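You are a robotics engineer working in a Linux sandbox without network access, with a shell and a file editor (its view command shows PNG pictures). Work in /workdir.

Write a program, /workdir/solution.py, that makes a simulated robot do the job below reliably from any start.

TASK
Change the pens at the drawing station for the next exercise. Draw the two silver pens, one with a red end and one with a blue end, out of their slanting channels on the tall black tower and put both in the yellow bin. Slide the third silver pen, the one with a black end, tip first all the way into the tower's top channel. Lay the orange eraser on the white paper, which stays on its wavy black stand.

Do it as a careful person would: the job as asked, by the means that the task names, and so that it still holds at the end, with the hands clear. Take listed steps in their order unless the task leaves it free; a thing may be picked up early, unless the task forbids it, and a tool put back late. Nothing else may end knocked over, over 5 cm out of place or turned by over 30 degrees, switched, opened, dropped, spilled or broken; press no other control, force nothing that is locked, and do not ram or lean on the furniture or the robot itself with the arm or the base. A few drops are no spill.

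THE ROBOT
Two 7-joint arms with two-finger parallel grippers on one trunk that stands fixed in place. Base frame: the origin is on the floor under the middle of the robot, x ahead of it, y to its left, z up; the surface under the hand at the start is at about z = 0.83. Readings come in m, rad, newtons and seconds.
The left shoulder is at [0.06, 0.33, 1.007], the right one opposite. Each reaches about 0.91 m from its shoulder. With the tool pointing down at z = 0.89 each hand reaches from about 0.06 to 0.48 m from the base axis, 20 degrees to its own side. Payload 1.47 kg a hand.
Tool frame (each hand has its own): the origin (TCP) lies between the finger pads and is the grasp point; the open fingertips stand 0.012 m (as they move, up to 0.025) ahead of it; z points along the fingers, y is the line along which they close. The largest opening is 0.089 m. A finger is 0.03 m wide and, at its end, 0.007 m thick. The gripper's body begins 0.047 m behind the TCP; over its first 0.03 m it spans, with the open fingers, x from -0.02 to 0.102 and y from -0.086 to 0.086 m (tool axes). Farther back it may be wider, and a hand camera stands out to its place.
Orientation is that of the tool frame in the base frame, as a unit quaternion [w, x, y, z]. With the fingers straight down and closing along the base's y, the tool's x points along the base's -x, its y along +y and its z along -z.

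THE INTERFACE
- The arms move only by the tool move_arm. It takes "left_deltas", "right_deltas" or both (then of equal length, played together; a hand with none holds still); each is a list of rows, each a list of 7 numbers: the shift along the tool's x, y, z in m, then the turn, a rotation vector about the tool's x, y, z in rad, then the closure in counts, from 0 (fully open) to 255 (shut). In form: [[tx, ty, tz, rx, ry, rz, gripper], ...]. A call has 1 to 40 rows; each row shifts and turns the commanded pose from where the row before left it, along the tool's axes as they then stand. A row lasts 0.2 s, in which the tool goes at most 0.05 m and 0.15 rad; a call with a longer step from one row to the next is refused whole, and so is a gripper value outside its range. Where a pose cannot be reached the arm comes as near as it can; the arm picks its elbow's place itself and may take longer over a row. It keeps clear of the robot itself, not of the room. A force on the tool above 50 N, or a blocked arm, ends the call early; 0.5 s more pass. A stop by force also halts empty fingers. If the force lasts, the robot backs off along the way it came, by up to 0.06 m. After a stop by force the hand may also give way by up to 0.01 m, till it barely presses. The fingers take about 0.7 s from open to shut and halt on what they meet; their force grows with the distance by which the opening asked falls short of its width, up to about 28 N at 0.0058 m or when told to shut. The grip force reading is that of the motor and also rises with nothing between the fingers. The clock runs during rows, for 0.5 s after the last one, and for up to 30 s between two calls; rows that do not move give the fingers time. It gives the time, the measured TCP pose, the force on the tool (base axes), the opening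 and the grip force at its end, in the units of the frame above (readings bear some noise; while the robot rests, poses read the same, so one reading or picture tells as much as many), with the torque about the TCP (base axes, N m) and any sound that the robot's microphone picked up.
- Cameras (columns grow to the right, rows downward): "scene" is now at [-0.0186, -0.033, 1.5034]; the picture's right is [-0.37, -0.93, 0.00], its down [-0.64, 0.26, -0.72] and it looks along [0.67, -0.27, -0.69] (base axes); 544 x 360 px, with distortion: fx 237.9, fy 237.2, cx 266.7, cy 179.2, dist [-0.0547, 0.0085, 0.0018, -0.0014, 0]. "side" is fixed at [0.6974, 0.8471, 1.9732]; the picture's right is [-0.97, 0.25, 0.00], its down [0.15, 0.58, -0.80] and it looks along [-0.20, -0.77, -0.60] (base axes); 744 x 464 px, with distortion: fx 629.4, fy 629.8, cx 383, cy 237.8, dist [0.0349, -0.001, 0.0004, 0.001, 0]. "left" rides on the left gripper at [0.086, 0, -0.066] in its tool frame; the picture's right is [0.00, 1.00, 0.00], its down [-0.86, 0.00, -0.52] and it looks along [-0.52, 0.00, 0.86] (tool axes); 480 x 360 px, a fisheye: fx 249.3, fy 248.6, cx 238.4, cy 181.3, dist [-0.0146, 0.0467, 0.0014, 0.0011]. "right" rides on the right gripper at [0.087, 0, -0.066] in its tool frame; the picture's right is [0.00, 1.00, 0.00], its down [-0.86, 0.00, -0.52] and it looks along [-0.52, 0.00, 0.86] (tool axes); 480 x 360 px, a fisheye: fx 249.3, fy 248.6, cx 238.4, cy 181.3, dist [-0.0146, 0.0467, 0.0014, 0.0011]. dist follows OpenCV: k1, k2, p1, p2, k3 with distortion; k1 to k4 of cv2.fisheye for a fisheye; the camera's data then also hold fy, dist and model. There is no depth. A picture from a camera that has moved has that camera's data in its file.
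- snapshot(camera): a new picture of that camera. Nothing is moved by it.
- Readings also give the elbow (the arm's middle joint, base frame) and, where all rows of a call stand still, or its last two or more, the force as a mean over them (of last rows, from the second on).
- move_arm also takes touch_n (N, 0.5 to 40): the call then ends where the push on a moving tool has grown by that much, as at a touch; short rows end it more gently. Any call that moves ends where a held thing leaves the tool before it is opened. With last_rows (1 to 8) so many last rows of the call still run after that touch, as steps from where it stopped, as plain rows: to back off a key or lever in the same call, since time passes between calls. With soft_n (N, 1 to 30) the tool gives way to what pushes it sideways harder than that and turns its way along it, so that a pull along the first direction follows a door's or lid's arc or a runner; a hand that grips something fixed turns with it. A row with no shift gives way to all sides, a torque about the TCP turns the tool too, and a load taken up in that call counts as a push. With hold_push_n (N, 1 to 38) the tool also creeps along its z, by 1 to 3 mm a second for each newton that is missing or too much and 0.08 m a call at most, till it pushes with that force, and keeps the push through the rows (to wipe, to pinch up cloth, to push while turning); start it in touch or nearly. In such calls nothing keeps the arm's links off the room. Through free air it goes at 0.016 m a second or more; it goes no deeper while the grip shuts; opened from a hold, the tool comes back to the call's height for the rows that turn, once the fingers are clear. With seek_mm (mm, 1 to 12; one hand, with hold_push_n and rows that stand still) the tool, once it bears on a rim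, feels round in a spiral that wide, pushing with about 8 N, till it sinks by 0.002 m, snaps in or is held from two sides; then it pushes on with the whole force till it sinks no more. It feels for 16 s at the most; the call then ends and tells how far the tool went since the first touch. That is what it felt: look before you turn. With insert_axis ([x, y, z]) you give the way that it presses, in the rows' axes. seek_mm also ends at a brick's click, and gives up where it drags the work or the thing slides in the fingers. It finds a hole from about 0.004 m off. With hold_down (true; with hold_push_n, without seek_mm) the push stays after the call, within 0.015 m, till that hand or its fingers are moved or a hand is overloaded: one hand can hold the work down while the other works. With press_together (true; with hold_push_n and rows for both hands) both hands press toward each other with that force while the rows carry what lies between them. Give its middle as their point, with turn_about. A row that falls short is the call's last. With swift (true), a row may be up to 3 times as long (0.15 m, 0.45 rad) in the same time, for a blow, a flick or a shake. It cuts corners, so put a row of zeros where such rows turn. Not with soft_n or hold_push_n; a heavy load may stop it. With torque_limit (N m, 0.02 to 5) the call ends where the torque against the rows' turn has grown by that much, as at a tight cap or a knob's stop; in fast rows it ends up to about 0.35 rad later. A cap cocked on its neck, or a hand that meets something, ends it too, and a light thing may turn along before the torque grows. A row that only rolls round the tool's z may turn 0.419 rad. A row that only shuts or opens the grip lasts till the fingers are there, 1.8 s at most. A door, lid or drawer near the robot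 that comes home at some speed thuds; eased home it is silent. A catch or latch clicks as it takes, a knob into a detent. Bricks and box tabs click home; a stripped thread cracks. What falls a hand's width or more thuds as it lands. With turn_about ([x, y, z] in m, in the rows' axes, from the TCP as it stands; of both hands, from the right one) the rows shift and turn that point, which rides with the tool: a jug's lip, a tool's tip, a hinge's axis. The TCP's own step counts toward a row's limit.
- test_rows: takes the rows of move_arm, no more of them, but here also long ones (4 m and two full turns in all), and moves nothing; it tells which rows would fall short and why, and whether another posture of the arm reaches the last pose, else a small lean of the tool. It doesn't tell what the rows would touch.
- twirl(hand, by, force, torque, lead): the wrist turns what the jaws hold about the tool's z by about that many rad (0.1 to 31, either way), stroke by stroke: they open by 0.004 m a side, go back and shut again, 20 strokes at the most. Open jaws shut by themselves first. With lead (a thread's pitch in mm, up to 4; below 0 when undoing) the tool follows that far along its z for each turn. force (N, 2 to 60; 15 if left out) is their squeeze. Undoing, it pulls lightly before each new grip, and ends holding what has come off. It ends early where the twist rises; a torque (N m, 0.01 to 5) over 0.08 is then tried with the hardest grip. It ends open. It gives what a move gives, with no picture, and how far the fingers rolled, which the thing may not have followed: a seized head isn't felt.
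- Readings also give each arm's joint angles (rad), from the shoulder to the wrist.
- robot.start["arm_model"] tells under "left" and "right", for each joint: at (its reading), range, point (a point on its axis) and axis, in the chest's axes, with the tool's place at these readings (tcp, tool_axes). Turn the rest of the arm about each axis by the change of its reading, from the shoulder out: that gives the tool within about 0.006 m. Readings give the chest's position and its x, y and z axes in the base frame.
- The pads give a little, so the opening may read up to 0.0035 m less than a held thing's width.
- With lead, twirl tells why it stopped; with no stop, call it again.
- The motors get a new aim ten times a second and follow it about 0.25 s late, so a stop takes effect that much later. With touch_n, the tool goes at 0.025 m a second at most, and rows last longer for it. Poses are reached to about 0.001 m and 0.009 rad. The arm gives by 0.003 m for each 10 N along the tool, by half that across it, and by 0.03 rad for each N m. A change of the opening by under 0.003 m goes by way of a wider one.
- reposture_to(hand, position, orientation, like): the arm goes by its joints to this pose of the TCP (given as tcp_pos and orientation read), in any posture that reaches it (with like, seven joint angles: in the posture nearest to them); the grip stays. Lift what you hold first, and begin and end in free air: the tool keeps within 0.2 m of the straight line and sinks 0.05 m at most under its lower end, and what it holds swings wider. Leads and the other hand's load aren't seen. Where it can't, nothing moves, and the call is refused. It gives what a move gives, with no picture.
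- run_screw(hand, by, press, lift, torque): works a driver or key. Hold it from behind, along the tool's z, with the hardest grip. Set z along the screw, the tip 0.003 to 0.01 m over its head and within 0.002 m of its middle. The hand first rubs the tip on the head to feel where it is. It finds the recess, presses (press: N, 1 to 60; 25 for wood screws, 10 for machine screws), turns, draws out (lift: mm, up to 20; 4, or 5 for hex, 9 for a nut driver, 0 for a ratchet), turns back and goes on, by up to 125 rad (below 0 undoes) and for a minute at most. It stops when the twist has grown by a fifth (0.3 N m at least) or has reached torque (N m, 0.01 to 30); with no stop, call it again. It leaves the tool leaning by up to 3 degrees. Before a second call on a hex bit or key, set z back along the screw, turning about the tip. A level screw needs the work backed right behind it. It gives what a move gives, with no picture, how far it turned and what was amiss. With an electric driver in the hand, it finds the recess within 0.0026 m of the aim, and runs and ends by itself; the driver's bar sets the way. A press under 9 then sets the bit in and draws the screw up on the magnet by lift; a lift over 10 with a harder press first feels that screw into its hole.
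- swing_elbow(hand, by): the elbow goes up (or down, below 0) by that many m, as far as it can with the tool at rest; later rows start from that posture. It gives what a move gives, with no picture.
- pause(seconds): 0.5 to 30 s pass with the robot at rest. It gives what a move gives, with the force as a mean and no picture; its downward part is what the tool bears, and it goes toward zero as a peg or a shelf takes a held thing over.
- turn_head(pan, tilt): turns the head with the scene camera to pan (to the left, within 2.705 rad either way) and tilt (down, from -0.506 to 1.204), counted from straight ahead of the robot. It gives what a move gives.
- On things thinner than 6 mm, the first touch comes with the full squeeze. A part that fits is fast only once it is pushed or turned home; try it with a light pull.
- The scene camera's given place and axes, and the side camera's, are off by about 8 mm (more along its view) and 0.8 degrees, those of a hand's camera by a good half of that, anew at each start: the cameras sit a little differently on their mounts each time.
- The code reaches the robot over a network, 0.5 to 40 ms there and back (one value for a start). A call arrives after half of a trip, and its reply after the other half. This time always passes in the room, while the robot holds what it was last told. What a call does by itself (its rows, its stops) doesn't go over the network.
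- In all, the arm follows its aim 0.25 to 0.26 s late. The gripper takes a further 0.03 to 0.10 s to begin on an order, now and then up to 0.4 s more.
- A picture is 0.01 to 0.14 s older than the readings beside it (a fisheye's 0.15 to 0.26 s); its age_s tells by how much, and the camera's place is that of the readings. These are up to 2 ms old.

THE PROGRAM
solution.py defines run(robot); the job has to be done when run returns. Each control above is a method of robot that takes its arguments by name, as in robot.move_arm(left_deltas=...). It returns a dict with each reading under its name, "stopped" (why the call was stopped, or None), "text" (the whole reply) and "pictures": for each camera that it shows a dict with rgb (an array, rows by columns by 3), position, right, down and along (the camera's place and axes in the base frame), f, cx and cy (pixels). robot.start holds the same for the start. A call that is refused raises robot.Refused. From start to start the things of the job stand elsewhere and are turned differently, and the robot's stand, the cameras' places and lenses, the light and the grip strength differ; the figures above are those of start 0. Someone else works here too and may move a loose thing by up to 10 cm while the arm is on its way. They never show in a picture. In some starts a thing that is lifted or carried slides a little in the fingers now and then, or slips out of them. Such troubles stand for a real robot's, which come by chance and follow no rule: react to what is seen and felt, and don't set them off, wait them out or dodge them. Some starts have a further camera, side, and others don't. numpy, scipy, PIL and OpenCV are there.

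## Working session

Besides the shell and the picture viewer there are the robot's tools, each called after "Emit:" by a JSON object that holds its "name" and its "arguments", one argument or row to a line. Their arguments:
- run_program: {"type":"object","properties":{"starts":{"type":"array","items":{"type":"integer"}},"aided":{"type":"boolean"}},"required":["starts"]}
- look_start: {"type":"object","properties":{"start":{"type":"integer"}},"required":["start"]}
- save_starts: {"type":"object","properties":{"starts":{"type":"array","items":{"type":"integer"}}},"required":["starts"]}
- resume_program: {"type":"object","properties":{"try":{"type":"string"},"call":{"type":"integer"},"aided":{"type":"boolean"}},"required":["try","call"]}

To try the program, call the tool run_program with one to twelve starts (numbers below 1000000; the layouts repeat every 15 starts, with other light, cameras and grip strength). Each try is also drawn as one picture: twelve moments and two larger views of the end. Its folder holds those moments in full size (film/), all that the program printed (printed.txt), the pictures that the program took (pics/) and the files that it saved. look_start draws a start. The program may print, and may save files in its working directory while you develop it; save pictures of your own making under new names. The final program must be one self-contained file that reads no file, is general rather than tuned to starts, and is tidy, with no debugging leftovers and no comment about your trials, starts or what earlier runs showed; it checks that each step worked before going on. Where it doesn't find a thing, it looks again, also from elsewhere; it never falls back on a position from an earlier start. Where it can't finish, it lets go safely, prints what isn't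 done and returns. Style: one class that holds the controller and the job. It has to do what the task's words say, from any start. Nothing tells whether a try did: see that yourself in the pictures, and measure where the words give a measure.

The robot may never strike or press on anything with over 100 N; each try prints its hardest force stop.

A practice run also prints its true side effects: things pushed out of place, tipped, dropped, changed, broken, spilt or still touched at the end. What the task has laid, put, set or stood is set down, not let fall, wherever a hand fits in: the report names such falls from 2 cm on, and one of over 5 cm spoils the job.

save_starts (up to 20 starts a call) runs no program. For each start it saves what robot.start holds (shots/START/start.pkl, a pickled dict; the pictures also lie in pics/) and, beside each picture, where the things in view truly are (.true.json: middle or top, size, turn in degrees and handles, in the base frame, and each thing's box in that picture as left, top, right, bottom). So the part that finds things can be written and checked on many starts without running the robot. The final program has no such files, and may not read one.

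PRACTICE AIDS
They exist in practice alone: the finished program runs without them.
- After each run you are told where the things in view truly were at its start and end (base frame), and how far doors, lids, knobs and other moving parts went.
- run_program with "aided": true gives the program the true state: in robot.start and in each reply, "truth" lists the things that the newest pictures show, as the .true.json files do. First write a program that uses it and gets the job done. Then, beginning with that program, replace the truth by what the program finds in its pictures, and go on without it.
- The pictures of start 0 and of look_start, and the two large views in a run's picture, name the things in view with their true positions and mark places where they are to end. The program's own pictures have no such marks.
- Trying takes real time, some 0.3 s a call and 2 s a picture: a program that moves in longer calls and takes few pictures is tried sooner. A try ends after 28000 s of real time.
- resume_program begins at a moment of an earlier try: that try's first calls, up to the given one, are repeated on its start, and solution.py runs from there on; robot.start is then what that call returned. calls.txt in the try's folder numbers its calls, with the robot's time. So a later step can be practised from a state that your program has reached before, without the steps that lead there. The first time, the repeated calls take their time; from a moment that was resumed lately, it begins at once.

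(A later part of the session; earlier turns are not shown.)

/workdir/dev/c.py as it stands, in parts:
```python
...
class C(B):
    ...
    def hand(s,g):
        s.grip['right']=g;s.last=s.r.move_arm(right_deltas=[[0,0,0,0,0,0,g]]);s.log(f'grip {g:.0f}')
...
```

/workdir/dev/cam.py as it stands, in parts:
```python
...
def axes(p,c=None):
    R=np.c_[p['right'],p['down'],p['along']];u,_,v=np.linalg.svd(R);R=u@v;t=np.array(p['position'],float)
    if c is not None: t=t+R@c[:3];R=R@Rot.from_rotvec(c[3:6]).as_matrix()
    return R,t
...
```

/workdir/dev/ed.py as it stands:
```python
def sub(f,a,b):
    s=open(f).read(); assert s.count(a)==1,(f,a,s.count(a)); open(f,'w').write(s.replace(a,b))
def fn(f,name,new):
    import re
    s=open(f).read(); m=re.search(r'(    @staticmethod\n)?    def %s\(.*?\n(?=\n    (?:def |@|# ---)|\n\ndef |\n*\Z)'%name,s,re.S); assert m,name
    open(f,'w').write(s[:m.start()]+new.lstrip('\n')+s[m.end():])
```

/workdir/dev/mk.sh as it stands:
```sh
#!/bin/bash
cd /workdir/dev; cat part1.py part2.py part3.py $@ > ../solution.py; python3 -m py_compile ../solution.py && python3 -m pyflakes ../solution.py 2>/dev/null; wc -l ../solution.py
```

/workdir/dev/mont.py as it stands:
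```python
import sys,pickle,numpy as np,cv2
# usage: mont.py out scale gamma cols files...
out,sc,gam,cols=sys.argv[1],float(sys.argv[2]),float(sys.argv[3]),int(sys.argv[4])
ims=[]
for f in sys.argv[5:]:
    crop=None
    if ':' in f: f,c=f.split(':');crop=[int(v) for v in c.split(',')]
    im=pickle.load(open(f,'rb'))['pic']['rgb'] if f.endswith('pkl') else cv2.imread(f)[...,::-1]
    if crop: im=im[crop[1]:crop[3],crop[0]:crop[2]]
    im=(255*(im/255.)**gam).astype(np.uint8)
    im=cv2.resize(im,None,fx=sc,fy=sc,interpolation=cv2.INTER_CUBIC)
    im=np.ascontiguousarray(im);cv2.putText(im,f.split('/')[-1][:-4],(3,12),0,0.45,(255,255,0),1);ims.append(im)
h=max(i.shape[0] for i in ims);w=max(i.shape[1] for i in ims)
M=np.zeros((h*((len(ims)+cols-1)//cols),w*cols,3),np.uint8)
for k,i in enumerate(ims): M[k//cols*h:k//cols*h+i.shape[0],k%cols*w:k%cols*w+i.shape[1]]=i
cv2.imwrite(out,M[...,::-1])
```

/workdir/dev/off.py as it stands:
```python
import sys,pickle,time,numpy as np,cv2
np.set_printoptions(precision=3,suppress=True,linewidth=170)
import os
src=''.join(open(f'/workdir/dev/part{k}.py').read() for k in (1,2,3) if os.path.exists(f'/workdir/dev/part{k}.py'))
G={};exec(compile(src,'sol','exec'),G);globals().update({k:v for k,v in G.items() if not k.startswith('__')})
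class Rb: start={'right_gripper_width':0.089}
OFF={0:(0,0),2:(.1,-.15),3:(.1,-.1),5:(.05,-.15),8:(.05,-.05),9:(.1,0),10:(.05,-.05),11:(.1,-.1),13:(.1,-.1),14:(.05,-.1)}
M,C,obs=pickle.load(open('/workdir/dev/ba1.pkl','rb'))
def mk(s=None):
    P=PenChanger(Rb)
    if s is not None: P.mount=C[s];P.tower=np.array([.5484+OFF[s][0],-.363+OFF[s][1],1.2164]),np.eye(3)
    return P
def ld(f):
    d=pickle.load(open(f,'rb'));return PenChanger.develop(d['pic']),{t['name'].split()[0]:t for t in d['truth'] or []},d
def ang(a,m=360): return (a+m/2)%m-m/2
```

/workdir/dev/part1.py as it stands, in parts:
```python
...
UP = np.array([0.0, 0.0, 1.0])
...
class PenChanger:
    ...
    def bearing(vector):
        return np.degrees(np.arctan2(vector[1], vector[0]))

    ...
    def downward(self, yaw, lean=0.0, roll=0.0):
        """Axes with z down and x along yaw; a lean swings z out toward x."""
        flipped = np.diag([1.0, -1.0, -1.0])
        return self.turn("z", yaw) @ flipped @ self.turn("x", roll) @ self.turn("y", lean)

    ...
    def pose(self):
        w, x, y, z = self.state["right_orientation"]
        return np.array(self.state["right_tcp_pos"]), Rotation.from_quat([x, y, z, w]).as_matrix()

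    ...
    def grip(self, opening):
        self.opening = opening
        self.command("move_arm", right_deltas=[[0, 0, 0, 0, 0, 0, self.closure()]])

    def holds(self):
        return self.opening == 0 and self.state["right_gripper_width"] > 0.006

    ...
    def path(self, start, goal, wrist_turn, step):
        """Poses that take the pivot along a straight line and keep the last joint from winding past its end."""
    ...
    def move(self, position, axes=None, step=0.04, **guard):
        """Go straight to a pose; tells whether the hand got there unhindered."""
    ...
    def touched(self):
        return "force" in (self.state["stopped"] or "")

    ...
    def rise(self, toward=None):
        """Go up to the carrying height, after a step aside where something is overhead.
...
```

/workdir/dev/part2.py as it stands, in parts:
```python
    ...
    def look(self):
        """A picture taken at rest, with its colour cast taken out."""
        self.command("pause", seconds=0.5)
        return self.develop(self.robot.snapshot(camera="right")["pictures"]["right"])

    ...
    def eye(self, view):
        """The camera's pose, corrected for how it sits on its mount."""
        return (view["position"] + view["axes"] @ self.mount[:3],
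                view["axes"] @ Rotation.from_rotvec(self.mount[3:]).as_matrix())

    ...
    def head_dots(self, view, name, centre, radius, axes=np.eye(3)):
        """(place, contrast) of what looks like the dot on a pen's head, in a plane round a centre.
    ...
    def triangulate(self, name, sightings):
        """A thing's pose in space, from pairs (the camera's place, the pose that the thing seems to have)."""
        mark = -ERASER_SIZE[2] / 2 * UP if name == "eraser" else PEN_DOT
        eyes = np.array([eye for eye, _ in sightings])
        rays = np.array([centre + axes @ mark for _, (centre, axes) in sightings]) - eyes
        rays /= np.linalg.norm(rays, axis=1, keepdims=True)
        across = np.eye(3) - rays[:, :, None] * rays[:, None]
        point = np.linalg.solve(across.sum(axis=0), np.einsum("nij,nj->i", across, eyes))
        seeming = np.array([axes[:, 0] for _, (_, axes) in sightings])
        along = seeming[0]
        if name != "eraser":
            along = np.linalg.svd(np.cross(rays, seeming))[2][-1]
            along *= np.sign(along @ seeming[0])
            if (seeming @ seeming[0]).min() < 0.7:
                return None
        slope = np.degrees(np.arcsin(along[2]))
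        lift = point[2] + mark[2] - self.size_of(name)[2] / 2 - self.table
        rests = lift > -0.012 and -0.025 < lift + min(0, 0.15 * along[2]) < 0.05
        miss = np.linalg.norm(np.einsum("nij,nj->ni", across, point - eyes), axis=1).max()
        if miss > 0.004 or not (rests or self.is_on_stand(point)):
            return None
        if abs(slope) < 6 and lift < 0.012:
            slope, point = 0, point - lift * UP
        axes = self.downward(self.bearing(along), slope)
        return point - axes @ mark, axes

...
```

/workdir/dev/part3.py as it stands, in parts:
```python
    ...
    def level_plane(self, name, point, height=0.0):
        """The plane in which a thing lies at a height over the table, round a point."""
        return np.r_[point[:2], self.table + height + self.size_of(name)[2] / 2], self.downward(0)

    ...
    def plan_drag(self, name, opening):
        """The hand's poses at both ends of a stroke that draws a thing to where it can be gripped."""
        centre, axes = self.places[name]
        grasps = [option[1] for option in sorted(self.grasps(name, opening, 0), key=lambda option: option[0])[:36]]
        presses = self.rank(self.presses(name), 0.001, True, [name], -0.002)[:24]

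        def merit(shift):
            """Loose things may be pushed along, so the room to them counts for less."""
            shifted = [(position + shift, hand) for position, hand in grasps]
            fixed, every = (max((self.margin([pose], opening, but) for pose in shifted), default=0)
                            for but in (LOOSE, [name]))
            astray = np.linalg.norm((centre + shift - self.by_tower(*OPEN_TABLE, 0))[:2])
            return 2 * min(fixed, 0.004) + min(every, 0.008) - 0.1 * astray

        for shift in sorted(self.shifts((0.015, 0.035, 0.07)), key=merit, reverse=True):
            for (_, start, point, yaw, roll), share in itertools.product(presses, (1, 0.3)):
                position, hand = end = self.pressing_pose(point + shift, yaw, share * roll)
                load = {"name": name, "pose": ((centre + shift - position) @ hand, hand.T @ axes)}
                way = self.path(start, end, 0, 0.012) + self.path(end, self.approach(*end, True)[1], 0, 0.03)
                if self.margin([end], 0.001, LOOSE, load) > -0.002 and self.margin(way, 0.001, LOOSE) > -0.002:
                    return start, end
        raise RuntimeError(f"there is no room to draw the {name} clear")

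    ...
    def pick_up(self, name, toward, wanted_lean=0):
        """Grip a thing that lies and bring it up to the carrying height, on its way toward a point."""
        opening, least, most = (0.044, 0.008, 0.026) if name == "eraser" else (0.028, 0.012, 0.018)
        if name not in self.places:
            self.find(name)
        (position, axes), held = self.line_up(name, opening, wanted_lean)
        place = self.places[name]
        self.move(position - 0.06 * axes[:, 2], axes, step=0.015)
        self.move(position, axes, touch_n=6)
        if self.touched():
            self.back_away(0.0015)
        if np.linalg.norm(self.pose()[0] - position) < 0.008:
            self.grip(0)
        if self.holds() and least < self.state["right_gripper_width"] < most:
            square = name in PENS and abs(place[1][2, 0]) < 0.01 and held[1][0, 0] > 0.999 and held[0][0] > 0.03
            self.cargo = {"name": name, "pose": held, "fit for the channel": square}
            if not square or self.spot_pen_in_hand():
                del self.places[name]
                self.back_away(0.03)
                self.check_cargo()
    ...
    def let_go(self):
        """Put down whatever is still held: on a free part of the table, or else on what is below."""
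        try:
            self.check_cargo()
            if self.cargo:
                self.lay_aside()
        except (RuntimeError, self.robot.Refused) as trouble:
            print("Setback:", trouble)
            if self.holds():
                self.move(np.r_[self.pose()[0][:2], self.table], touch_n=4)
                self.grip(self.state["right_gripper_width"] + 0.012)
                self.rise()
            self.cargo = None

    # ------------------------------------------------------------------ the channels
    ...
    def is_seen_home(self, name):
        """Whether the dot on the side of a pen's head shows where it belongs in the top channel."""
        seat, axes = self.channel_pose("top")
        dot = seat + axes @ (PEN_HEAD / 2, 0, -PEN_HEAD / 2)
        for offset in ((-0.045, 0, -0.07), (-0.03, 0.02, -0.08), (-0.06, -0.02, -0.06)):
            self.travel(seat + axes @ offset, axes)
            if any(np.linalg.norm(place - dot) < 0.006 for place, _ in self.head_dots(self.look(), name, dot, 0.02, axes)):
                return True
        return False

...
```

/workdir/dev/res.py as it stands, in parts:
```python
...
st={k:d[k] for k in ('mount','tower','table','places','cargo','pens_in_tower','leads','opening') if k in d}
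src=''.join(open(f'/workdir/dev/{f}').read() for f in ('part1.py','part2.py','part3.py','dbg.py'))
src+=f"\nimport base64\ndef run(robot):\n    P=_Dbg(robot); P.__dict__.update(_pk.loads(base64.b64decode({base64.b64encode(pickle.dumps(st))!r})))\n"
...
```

```bash
cd /workdir/dev; rm -rf bak; mkdir bak; cp part?.py bak/; python3 - <<'E'
from ed import *
sub('part3.py','''            if self.touched():
                self.move(self.pose()[0] + 0.001 * UP)
''','''            if self.touched():
                self.move(self.pose()[0] + 0.003 * UP)
''')
sub('part2.py','''        along = seeming[0]
        if name != "eraser":
            along = np.linalg.svd(np.cross(rays, seeming))[2][-1]
            along *= np.sign(along @ seeming[0])
            if (seeming @ seeming[0]).min() < 0.7:
                return None
''','''        along = seeming[0]
        if name != "eraser":
            normals = np.cross(rays, seeming)
            along = np.linalg.svd(normals)[2][-1]
            along *= np.sign(along @ seeming[0])
            if (seeming @ seeming[0]).min() < 0.9 or np.abs(normals @ along).max() > 0.06:
                return None
''')
sub('part3.py','''                load = {"name": name, "pose": ((centre + shift - position) @ hand, hand.T @ axes)}
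''','''                lying = self.level_plane(name, centre + shift)[0], self.downward(self.bearing(axes[:, 0]))
                load = {"name": name, "pose": ((lying[0] - position) @ hand, hand.T @ lying[1])}
''')
sub('part3.py','''            if any(np.linalg.norm(place - dot) < 0.006 for place, _ in self.head_dots(self.look(), name, dot, 0.02, axes)):
''','''            dots = self.head_dots(self.look(), name, dot, 0.02, axes)
            if any(np.linalg.norm(place - dot) < 0.006 for place, _ in dots):
''')
E
grep -h 'SPOT3 .* pen (' ../runs/02[2-5]*/log.txt | awk -F'[)]' '{print}' | sed 's/array(//g; s/\[ */[/g; s/  */ /g' | grep -v ', 0) ' | cut -c1-120 | grep -v '0.416, -0.437' | head -20; grep -n '"r"\|"g"\|"b"\|"rgb"\|"white"' part?.py | cut -c1-150
```

```text
365.8 SPOT3 black pen ([0.474, -0.401, 0.852]), -64, 7) ([0.476, -0.401, 0.844], 22.0, 87)
418.6 SPOT3 black pen ([0.466, -0.399, 0.879]), -67, -6) ([0.474, -0.401, 0.843], 23.0, 89)
358.7 SPOT3 black pen ([0.508, -0.469, 0.885]), -78, 33) ([0.496, -0.477, 0.843], 2.0, 89)
404.2 SPOT3 black pen ([0.341, -0.506, 0.834]), -77, -6) ([0.342, -0.51, 0.843], -166.0, 89)
163.6 SPOT3 black pen ([0.541, -0.449, 0.851]), 9, 7) ([0.471, -0.534, 0.843], -86.0, 89)
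598.1 SPOT3 black pen ([0.487, -0.441, 0.915]), -146, 67) ([0.509, -0.492, 0.843], -97.0, 89)
714.0 SPOT3 black pen ([0.508, -0.466, 0.906]), -107, 56) ([0.511, -0.491, 0.843], -98.0, 89)
108.4 SPOT3 red pen ([0.4 , -0.431, 0.879]), 163, -35) ([0.395, -0.438, 0.884], -80.0, 53)
312.1 SPOT3 black pen ([0.529, -0.202, 0.84 ]), 87, -7) ([0.529, -0.202, 0.844], 79.0, 83)
355.3 SPOT3 black pen ([0.519, -0.224, 0.843]), 55, -9) ([0.521, -0.226, 0.846], 112.0, 81)
384.1 SPOT3 black pen ([0.518, -0.225, 0.839]), 54, -12) ([0.521, -0.225, 0.846], 111.0, 81)
428.2 SPOT3 black pen ([0.518, -0.224, 0.84 ]), 52, -11) ([0.521, -0.225, 0.846], 109.0, 81)
472.5 SPOT3 black pen ([0.518, -0.222, 0.841]), 50, -9) ([0.521, -0.224, 0.846], 109.0, 81)
146.5 SPOT3 blue pen ([0.358, -0.366, 0.9 ]), 101, -63) ([0.349, -0.363, 0.904], 148.0, 27)
268.4 SPOT3 black pen ([0.596, -0.245, 0.828]), 142, -7) ([0.592, -0.245, 0.839], 53.0, 89)
part2.py:10:        rgb = picture["rgb"].astype(np.float32)
part2.py:21:                "dist": np.array(picture["dist"], float), "grey": grey, "white": rgb.min(axis=2),
part2.py:22:                "r": red, "g": green, "b": blue,
part2.py:229:        middle = np.log(cv2.GaussianBlur(np.dstack([self.sample(view, layer, grid) for layer in "rgb"]),
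part2.py:338:        white = ndimage.grey_closing(np.nan_to_num(self.sample(view, "white", grid)), size=3)
```

```bash
cd /workdir/dev; sed -i 's/(seeming @ seeming\[0\]).min() < 0.9 or/(seeming @ seeming[0]).min() < 0.85 or/' part2.py; cat > ot17.py <<'E'
from off import *
import glob,re,itertools
num=r'-?\d+\.?\d*(?:e-?\d+)?'
good=bad=none=0; ch=0
for lg in sorted(glob.glob('/workdir/runs/0[12]*/log.txt')):
    L=open(lg).read().split('\n'); d=os.path.dirname(lg); cur=None; hist=[]
    for l in L:
        w=l.split()
        if len(w)>2 and w[1]=='LOOK': cur=w[2]; hist.append([w[2],w[3],None])
        elif len(w)>2 and w[1]=='SPOT' and w[3]=='pen' and 'array' in l:
            v=[float(x) for x in re.findall(num,l.split('array')[1])[:4]]; hist[-1][2]=v
        elif len(w)>2 and w[1]=='SPOT3' and w[3]=='pen':
            name=w[2]+' pen'; k=len(hist)-1
            while hist[k][1]=='confirm': k-=1
            S=[];T=None
            for v,_,pl in hist[k:]:
                view,t,dd=ld(f'{d}/{v}.pkl'); P=mk(); P.mount=dd['mount'];P.table=dd['table'];P.places=dd['places'];T=t.get(w[2],T)
                if pl: S.append((P.eye(view)[0],(np.array(pl[:3]),P.downward(pl[3]))))
            r=None
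            for c in (3,2):
                for chn in itertools.combinations(S,c):
                    r=r or P.triangulate(name,chn)
            old=None if 'array' not in l else np.array([float(x) for x in re.findall(num,l.split('array')[1])[:3]])
            if T is None: continue
            eo=None if old is None else round(1000*np.linalg.norm(old-T['centre'])); en=None if r is None else round(1000*np.linalg.norm(r[0]-T['centre']))
            if (eo is None)!=(en is None) or (eo is not None and abs(eo-en)>4): print(d[-12:],w[0],name,len(S),'old',eo,'new',en,'tilt',T['tilt'])
            else: ch+=1
print('same',ch)
E
python3 ot17.py
```

```text
s/014_start9 159.9 black pen 0 old 2 new None tilt 89
s/015_start0 186.8 black pen 0 old 1 new None tilt 89
s/015_start0 219.5 black pen 0 old 1 new None tilt 89
s/016_start1 168.4 blue pen 0 old 2 new None tilt 89
s/016_start1 191.9 blue pen 0 old 1 new None tilt 89
s/016_start1 218.4 blue pen 0 old 2 new None tilt 89
s/016_start1 246.0 blue pen 0 old 1 new None tilt 89
s/016_start1 271.7 blue pen 0 old 2 new None tilt 89
s/016_start1 300.0 blue pen 0 old 2 new None tilt 89
s/016_start1 333.2 blue pen 0 old 2 new None tilt 89
s/016_start1 389.3 blue pen 0 old 5 new None tilt 97
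s/016_start1 505.8 black pen 0 old 779 new None tilt 77
/016_start12 81.9 red pen 0 old 3 new None tilt 89
/016_start12 649.2 black pen 0 old 0 new None tilt 89
/016_start12 682.8 black pen 0 old 1 new None tilt 89
/016_start12 745.5 black pen 0 old 1 new None tilt 89
s/016_start4 160.5 black pen 0 old 3 new None tilt 88
s/016_start4 324.9 black pen 0 old 310 new None tilt 89
s/016_start4 481.9 black pen 0 old 316 new None tilt 89
s/016_start4 507.0 black pen 0 old 315 new None tilt 89
s/016_start4 531.7 black pen 0 old 315 new None tilt 89
s/016_start4 561.4 black pen 0 old 343 new None tilt 89
s/016_start4 590.3 black pen 0 old 328 new None tilt 89
s/016_start4 641.8 black pen 0 old 359 new None tilt 89
s/016_start4 675.1 black pen 0 old 357 new None tilt 89
s/016_start4 726.9 black pen 0 old 359 new None tilt 89
s/016_start6 178.7 blue pen 0 old 240 new None tilt 88
s/016_start6 215.8 blue pen 0 old 9 new None tilt 88
s/016_start6 237.3 blue pen 0 old 8 new None tilt 88
s/016_start6 273.8 blue pen 0 old 47 new None tilt 88
s/016_start6 501.9 blue pen 0 old 5 new None tilt 88
s/016_start6 572.3 blue pen 0 old 177 new None tilt 88
s/016_start6 694.4 blue pen 0 old 109 new None tilt 88
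s/016_start6 722.8 blue pen 0 old 1 new None tilt 88
s/016_start6 796.2 blue pen 0 old 175 new None tilt 88
s/016_start6 869.5 blue pen 0 old 178 new None tilt 88
s/016_start6 932.3 blue pen 0 old 176 new None tilt 88
s/016_start6 1035.0 blue pen 0 old 5 new None tilt 88
s/016_start6 1108.4 blue pen 0 old 180 new None tilt 88
s/016_start6 1182.3 blue pen 0 old 267 new None tilt 88
s/016_start6 1322.2 blue pen 0 old 9 new None tilt 88
s/016_start6 1453.2 black pen 0 old 18 new None tilt 89
s/016_start7 77.3 red pen 0 old 1 new None tilt 89
s/016_start7 119.8 red pen 0 old 2 new None tilt 89
s/016_start7 232.8 black pen 0 old 936 new None tilt 89
s/016_start8 73.6 red pen 0 old 5 new None tilt 60
s/016_start8 91.9 red pen 0 old 3 new None tilt 60
s/016_start8 109.2 red pen 0 old 4 new None tilt 60
s/016_start8 207.5 red pen 0 old 1 new None tilt 89
s/016_start8 226.9 red pen 0 old 1 new None tilt 89
s/016_start8 252.6 red pen 0 old 1 new None tilt 89
s/016_start8 279.1 red pen 0 old 12 new None tilt 89
s/016_start8 305.5 red pen 0 old 1 new None tilt 89
s/016_start8 402.4 black pen 0 old 1 new None tilt 89
s/016_start8 459.4 black pen 0 old 3 new None tilt 89
s/016_start8 487.8 black pen 0 old 1 new None tilt 89
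/018_start20 533.0 black pen 2 old 2 new 11 tilt 89
/019_start27 224.5 black pen 2 old None new 383 tilt 89
/019_start27 626.4 black pen 2 old 373 new None tilt 89
/019_start27 783.1 black pen 2 old None new 373 tilt 89
/022_start24 365.8 black pen 3 old 8 new 19 tilt 87
/022_start24 418.6 black pen 3 old 37 new 18 tilt 89
/023_start27 598.1 black pen 3 old 91 new None tilt 89
/023_start27 714.0 black pen 3 old 68 new 4 tilt 89
/025_start34 315.8 black pen 3 old 82 new 60 tilt 86
/025_start34 351.6 black pen 3 old 81 new 58 tilt 86
/025_start34 387.5 black pen 3 old 80 new 58 tilt 86
/025_start34 408.8 black pen 3 old 100 new None tilt 86
/025_start34 431.5 black pen 3 old 92 new 60 tilt 86
/025_start34 466.3 black pen 3 old 79 new 57 tilt 86
/025_start34 505.7 black pen 3 old 81 new 58 tilt 86
/025_start34 545.2 black pen 3 old 83 new 60 tilt 86
/025_start34 584.2 black pen 3 old 80 new 59 tilt 86
same 445
```

```bash
cd /workdir/dev; python3 - <<'E'
from ed import *
sub('part3.py','''            print("Setback:", trouble)
            if self.holds():
                self.move(np.r_[self.pose()[0][:2], self.table], touch_n=4)
                self.grip(self.state["right_gripper_width"] + 0.012)
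                self.rise()
            self.cargo = None
''','''            print("Setback:", trouble)
            self.cargo = None
            if self.holds():
                self.move(np.r_[self.pose()[0][:2], self.table], touch_n=4)
                self.grip(self.state["right_gripper_width"] + 0.012)
                self.rise()
''')
E
cd ../runs/026_start101; tail -32 calls.txt | tr '\n' ';'; ls pics | grep right.png | tail -6 | tr '\n' ' '; python3 ../../dev/mont.py /workdir/pics/m101.png 1 1 3 $(ls pics/*right.png | tail -3)
```

```text
174 279.3 s snapshot;175 281.4 s move_arm;176 282.4 s pause;177 282.4 s snapshot;178 284.6 s move_arm;179 285.6 s pause;180 285.6 s snapshot;181 288.2 s move_arm;182 293.4 s move_arm;183 295.1 s move_arm;184 296.1 s pause;185 296.1 s snapshot;186 299.1 s move_arm;187 302.0 s move_arm;188 303.1 s move_arm;189 304.2 s move_arm;190 306.4 s move_arm;191 313.5 s move_arm;192 314.8 s move_arm;193 315.6 s swing_elbow;194 316.4 s move_arm;195 317.1 s move_arm;196 322.1 s move_arm;197 322.8 s move_arm;198 323.7 s move_arm;199 325.0 s move_arm;200 326.3 s move_arm;201 331.4 s move_arm;202 332.7 s swing_elbow;203 334.9 s move_arm;204 335.9 s pause;205 335.9 s snapshot;203_right.png 206_right.png 209_right.png 212_right.png 218_right.png 240_right.png 
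```

View /workdir/pics/m101.png

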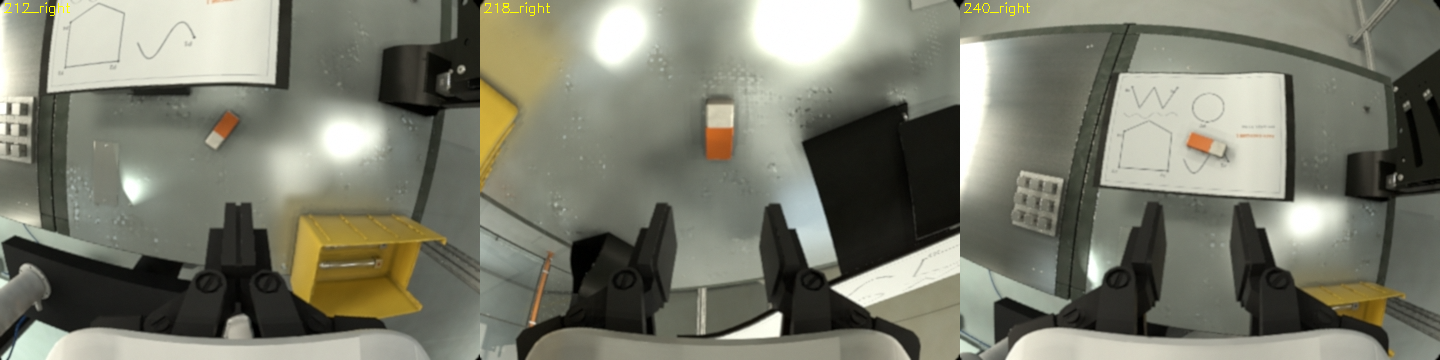

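```bash
cd /workdir/dev; ./mk.sh dbg.py
```

```text
1400 ../solution.py
```

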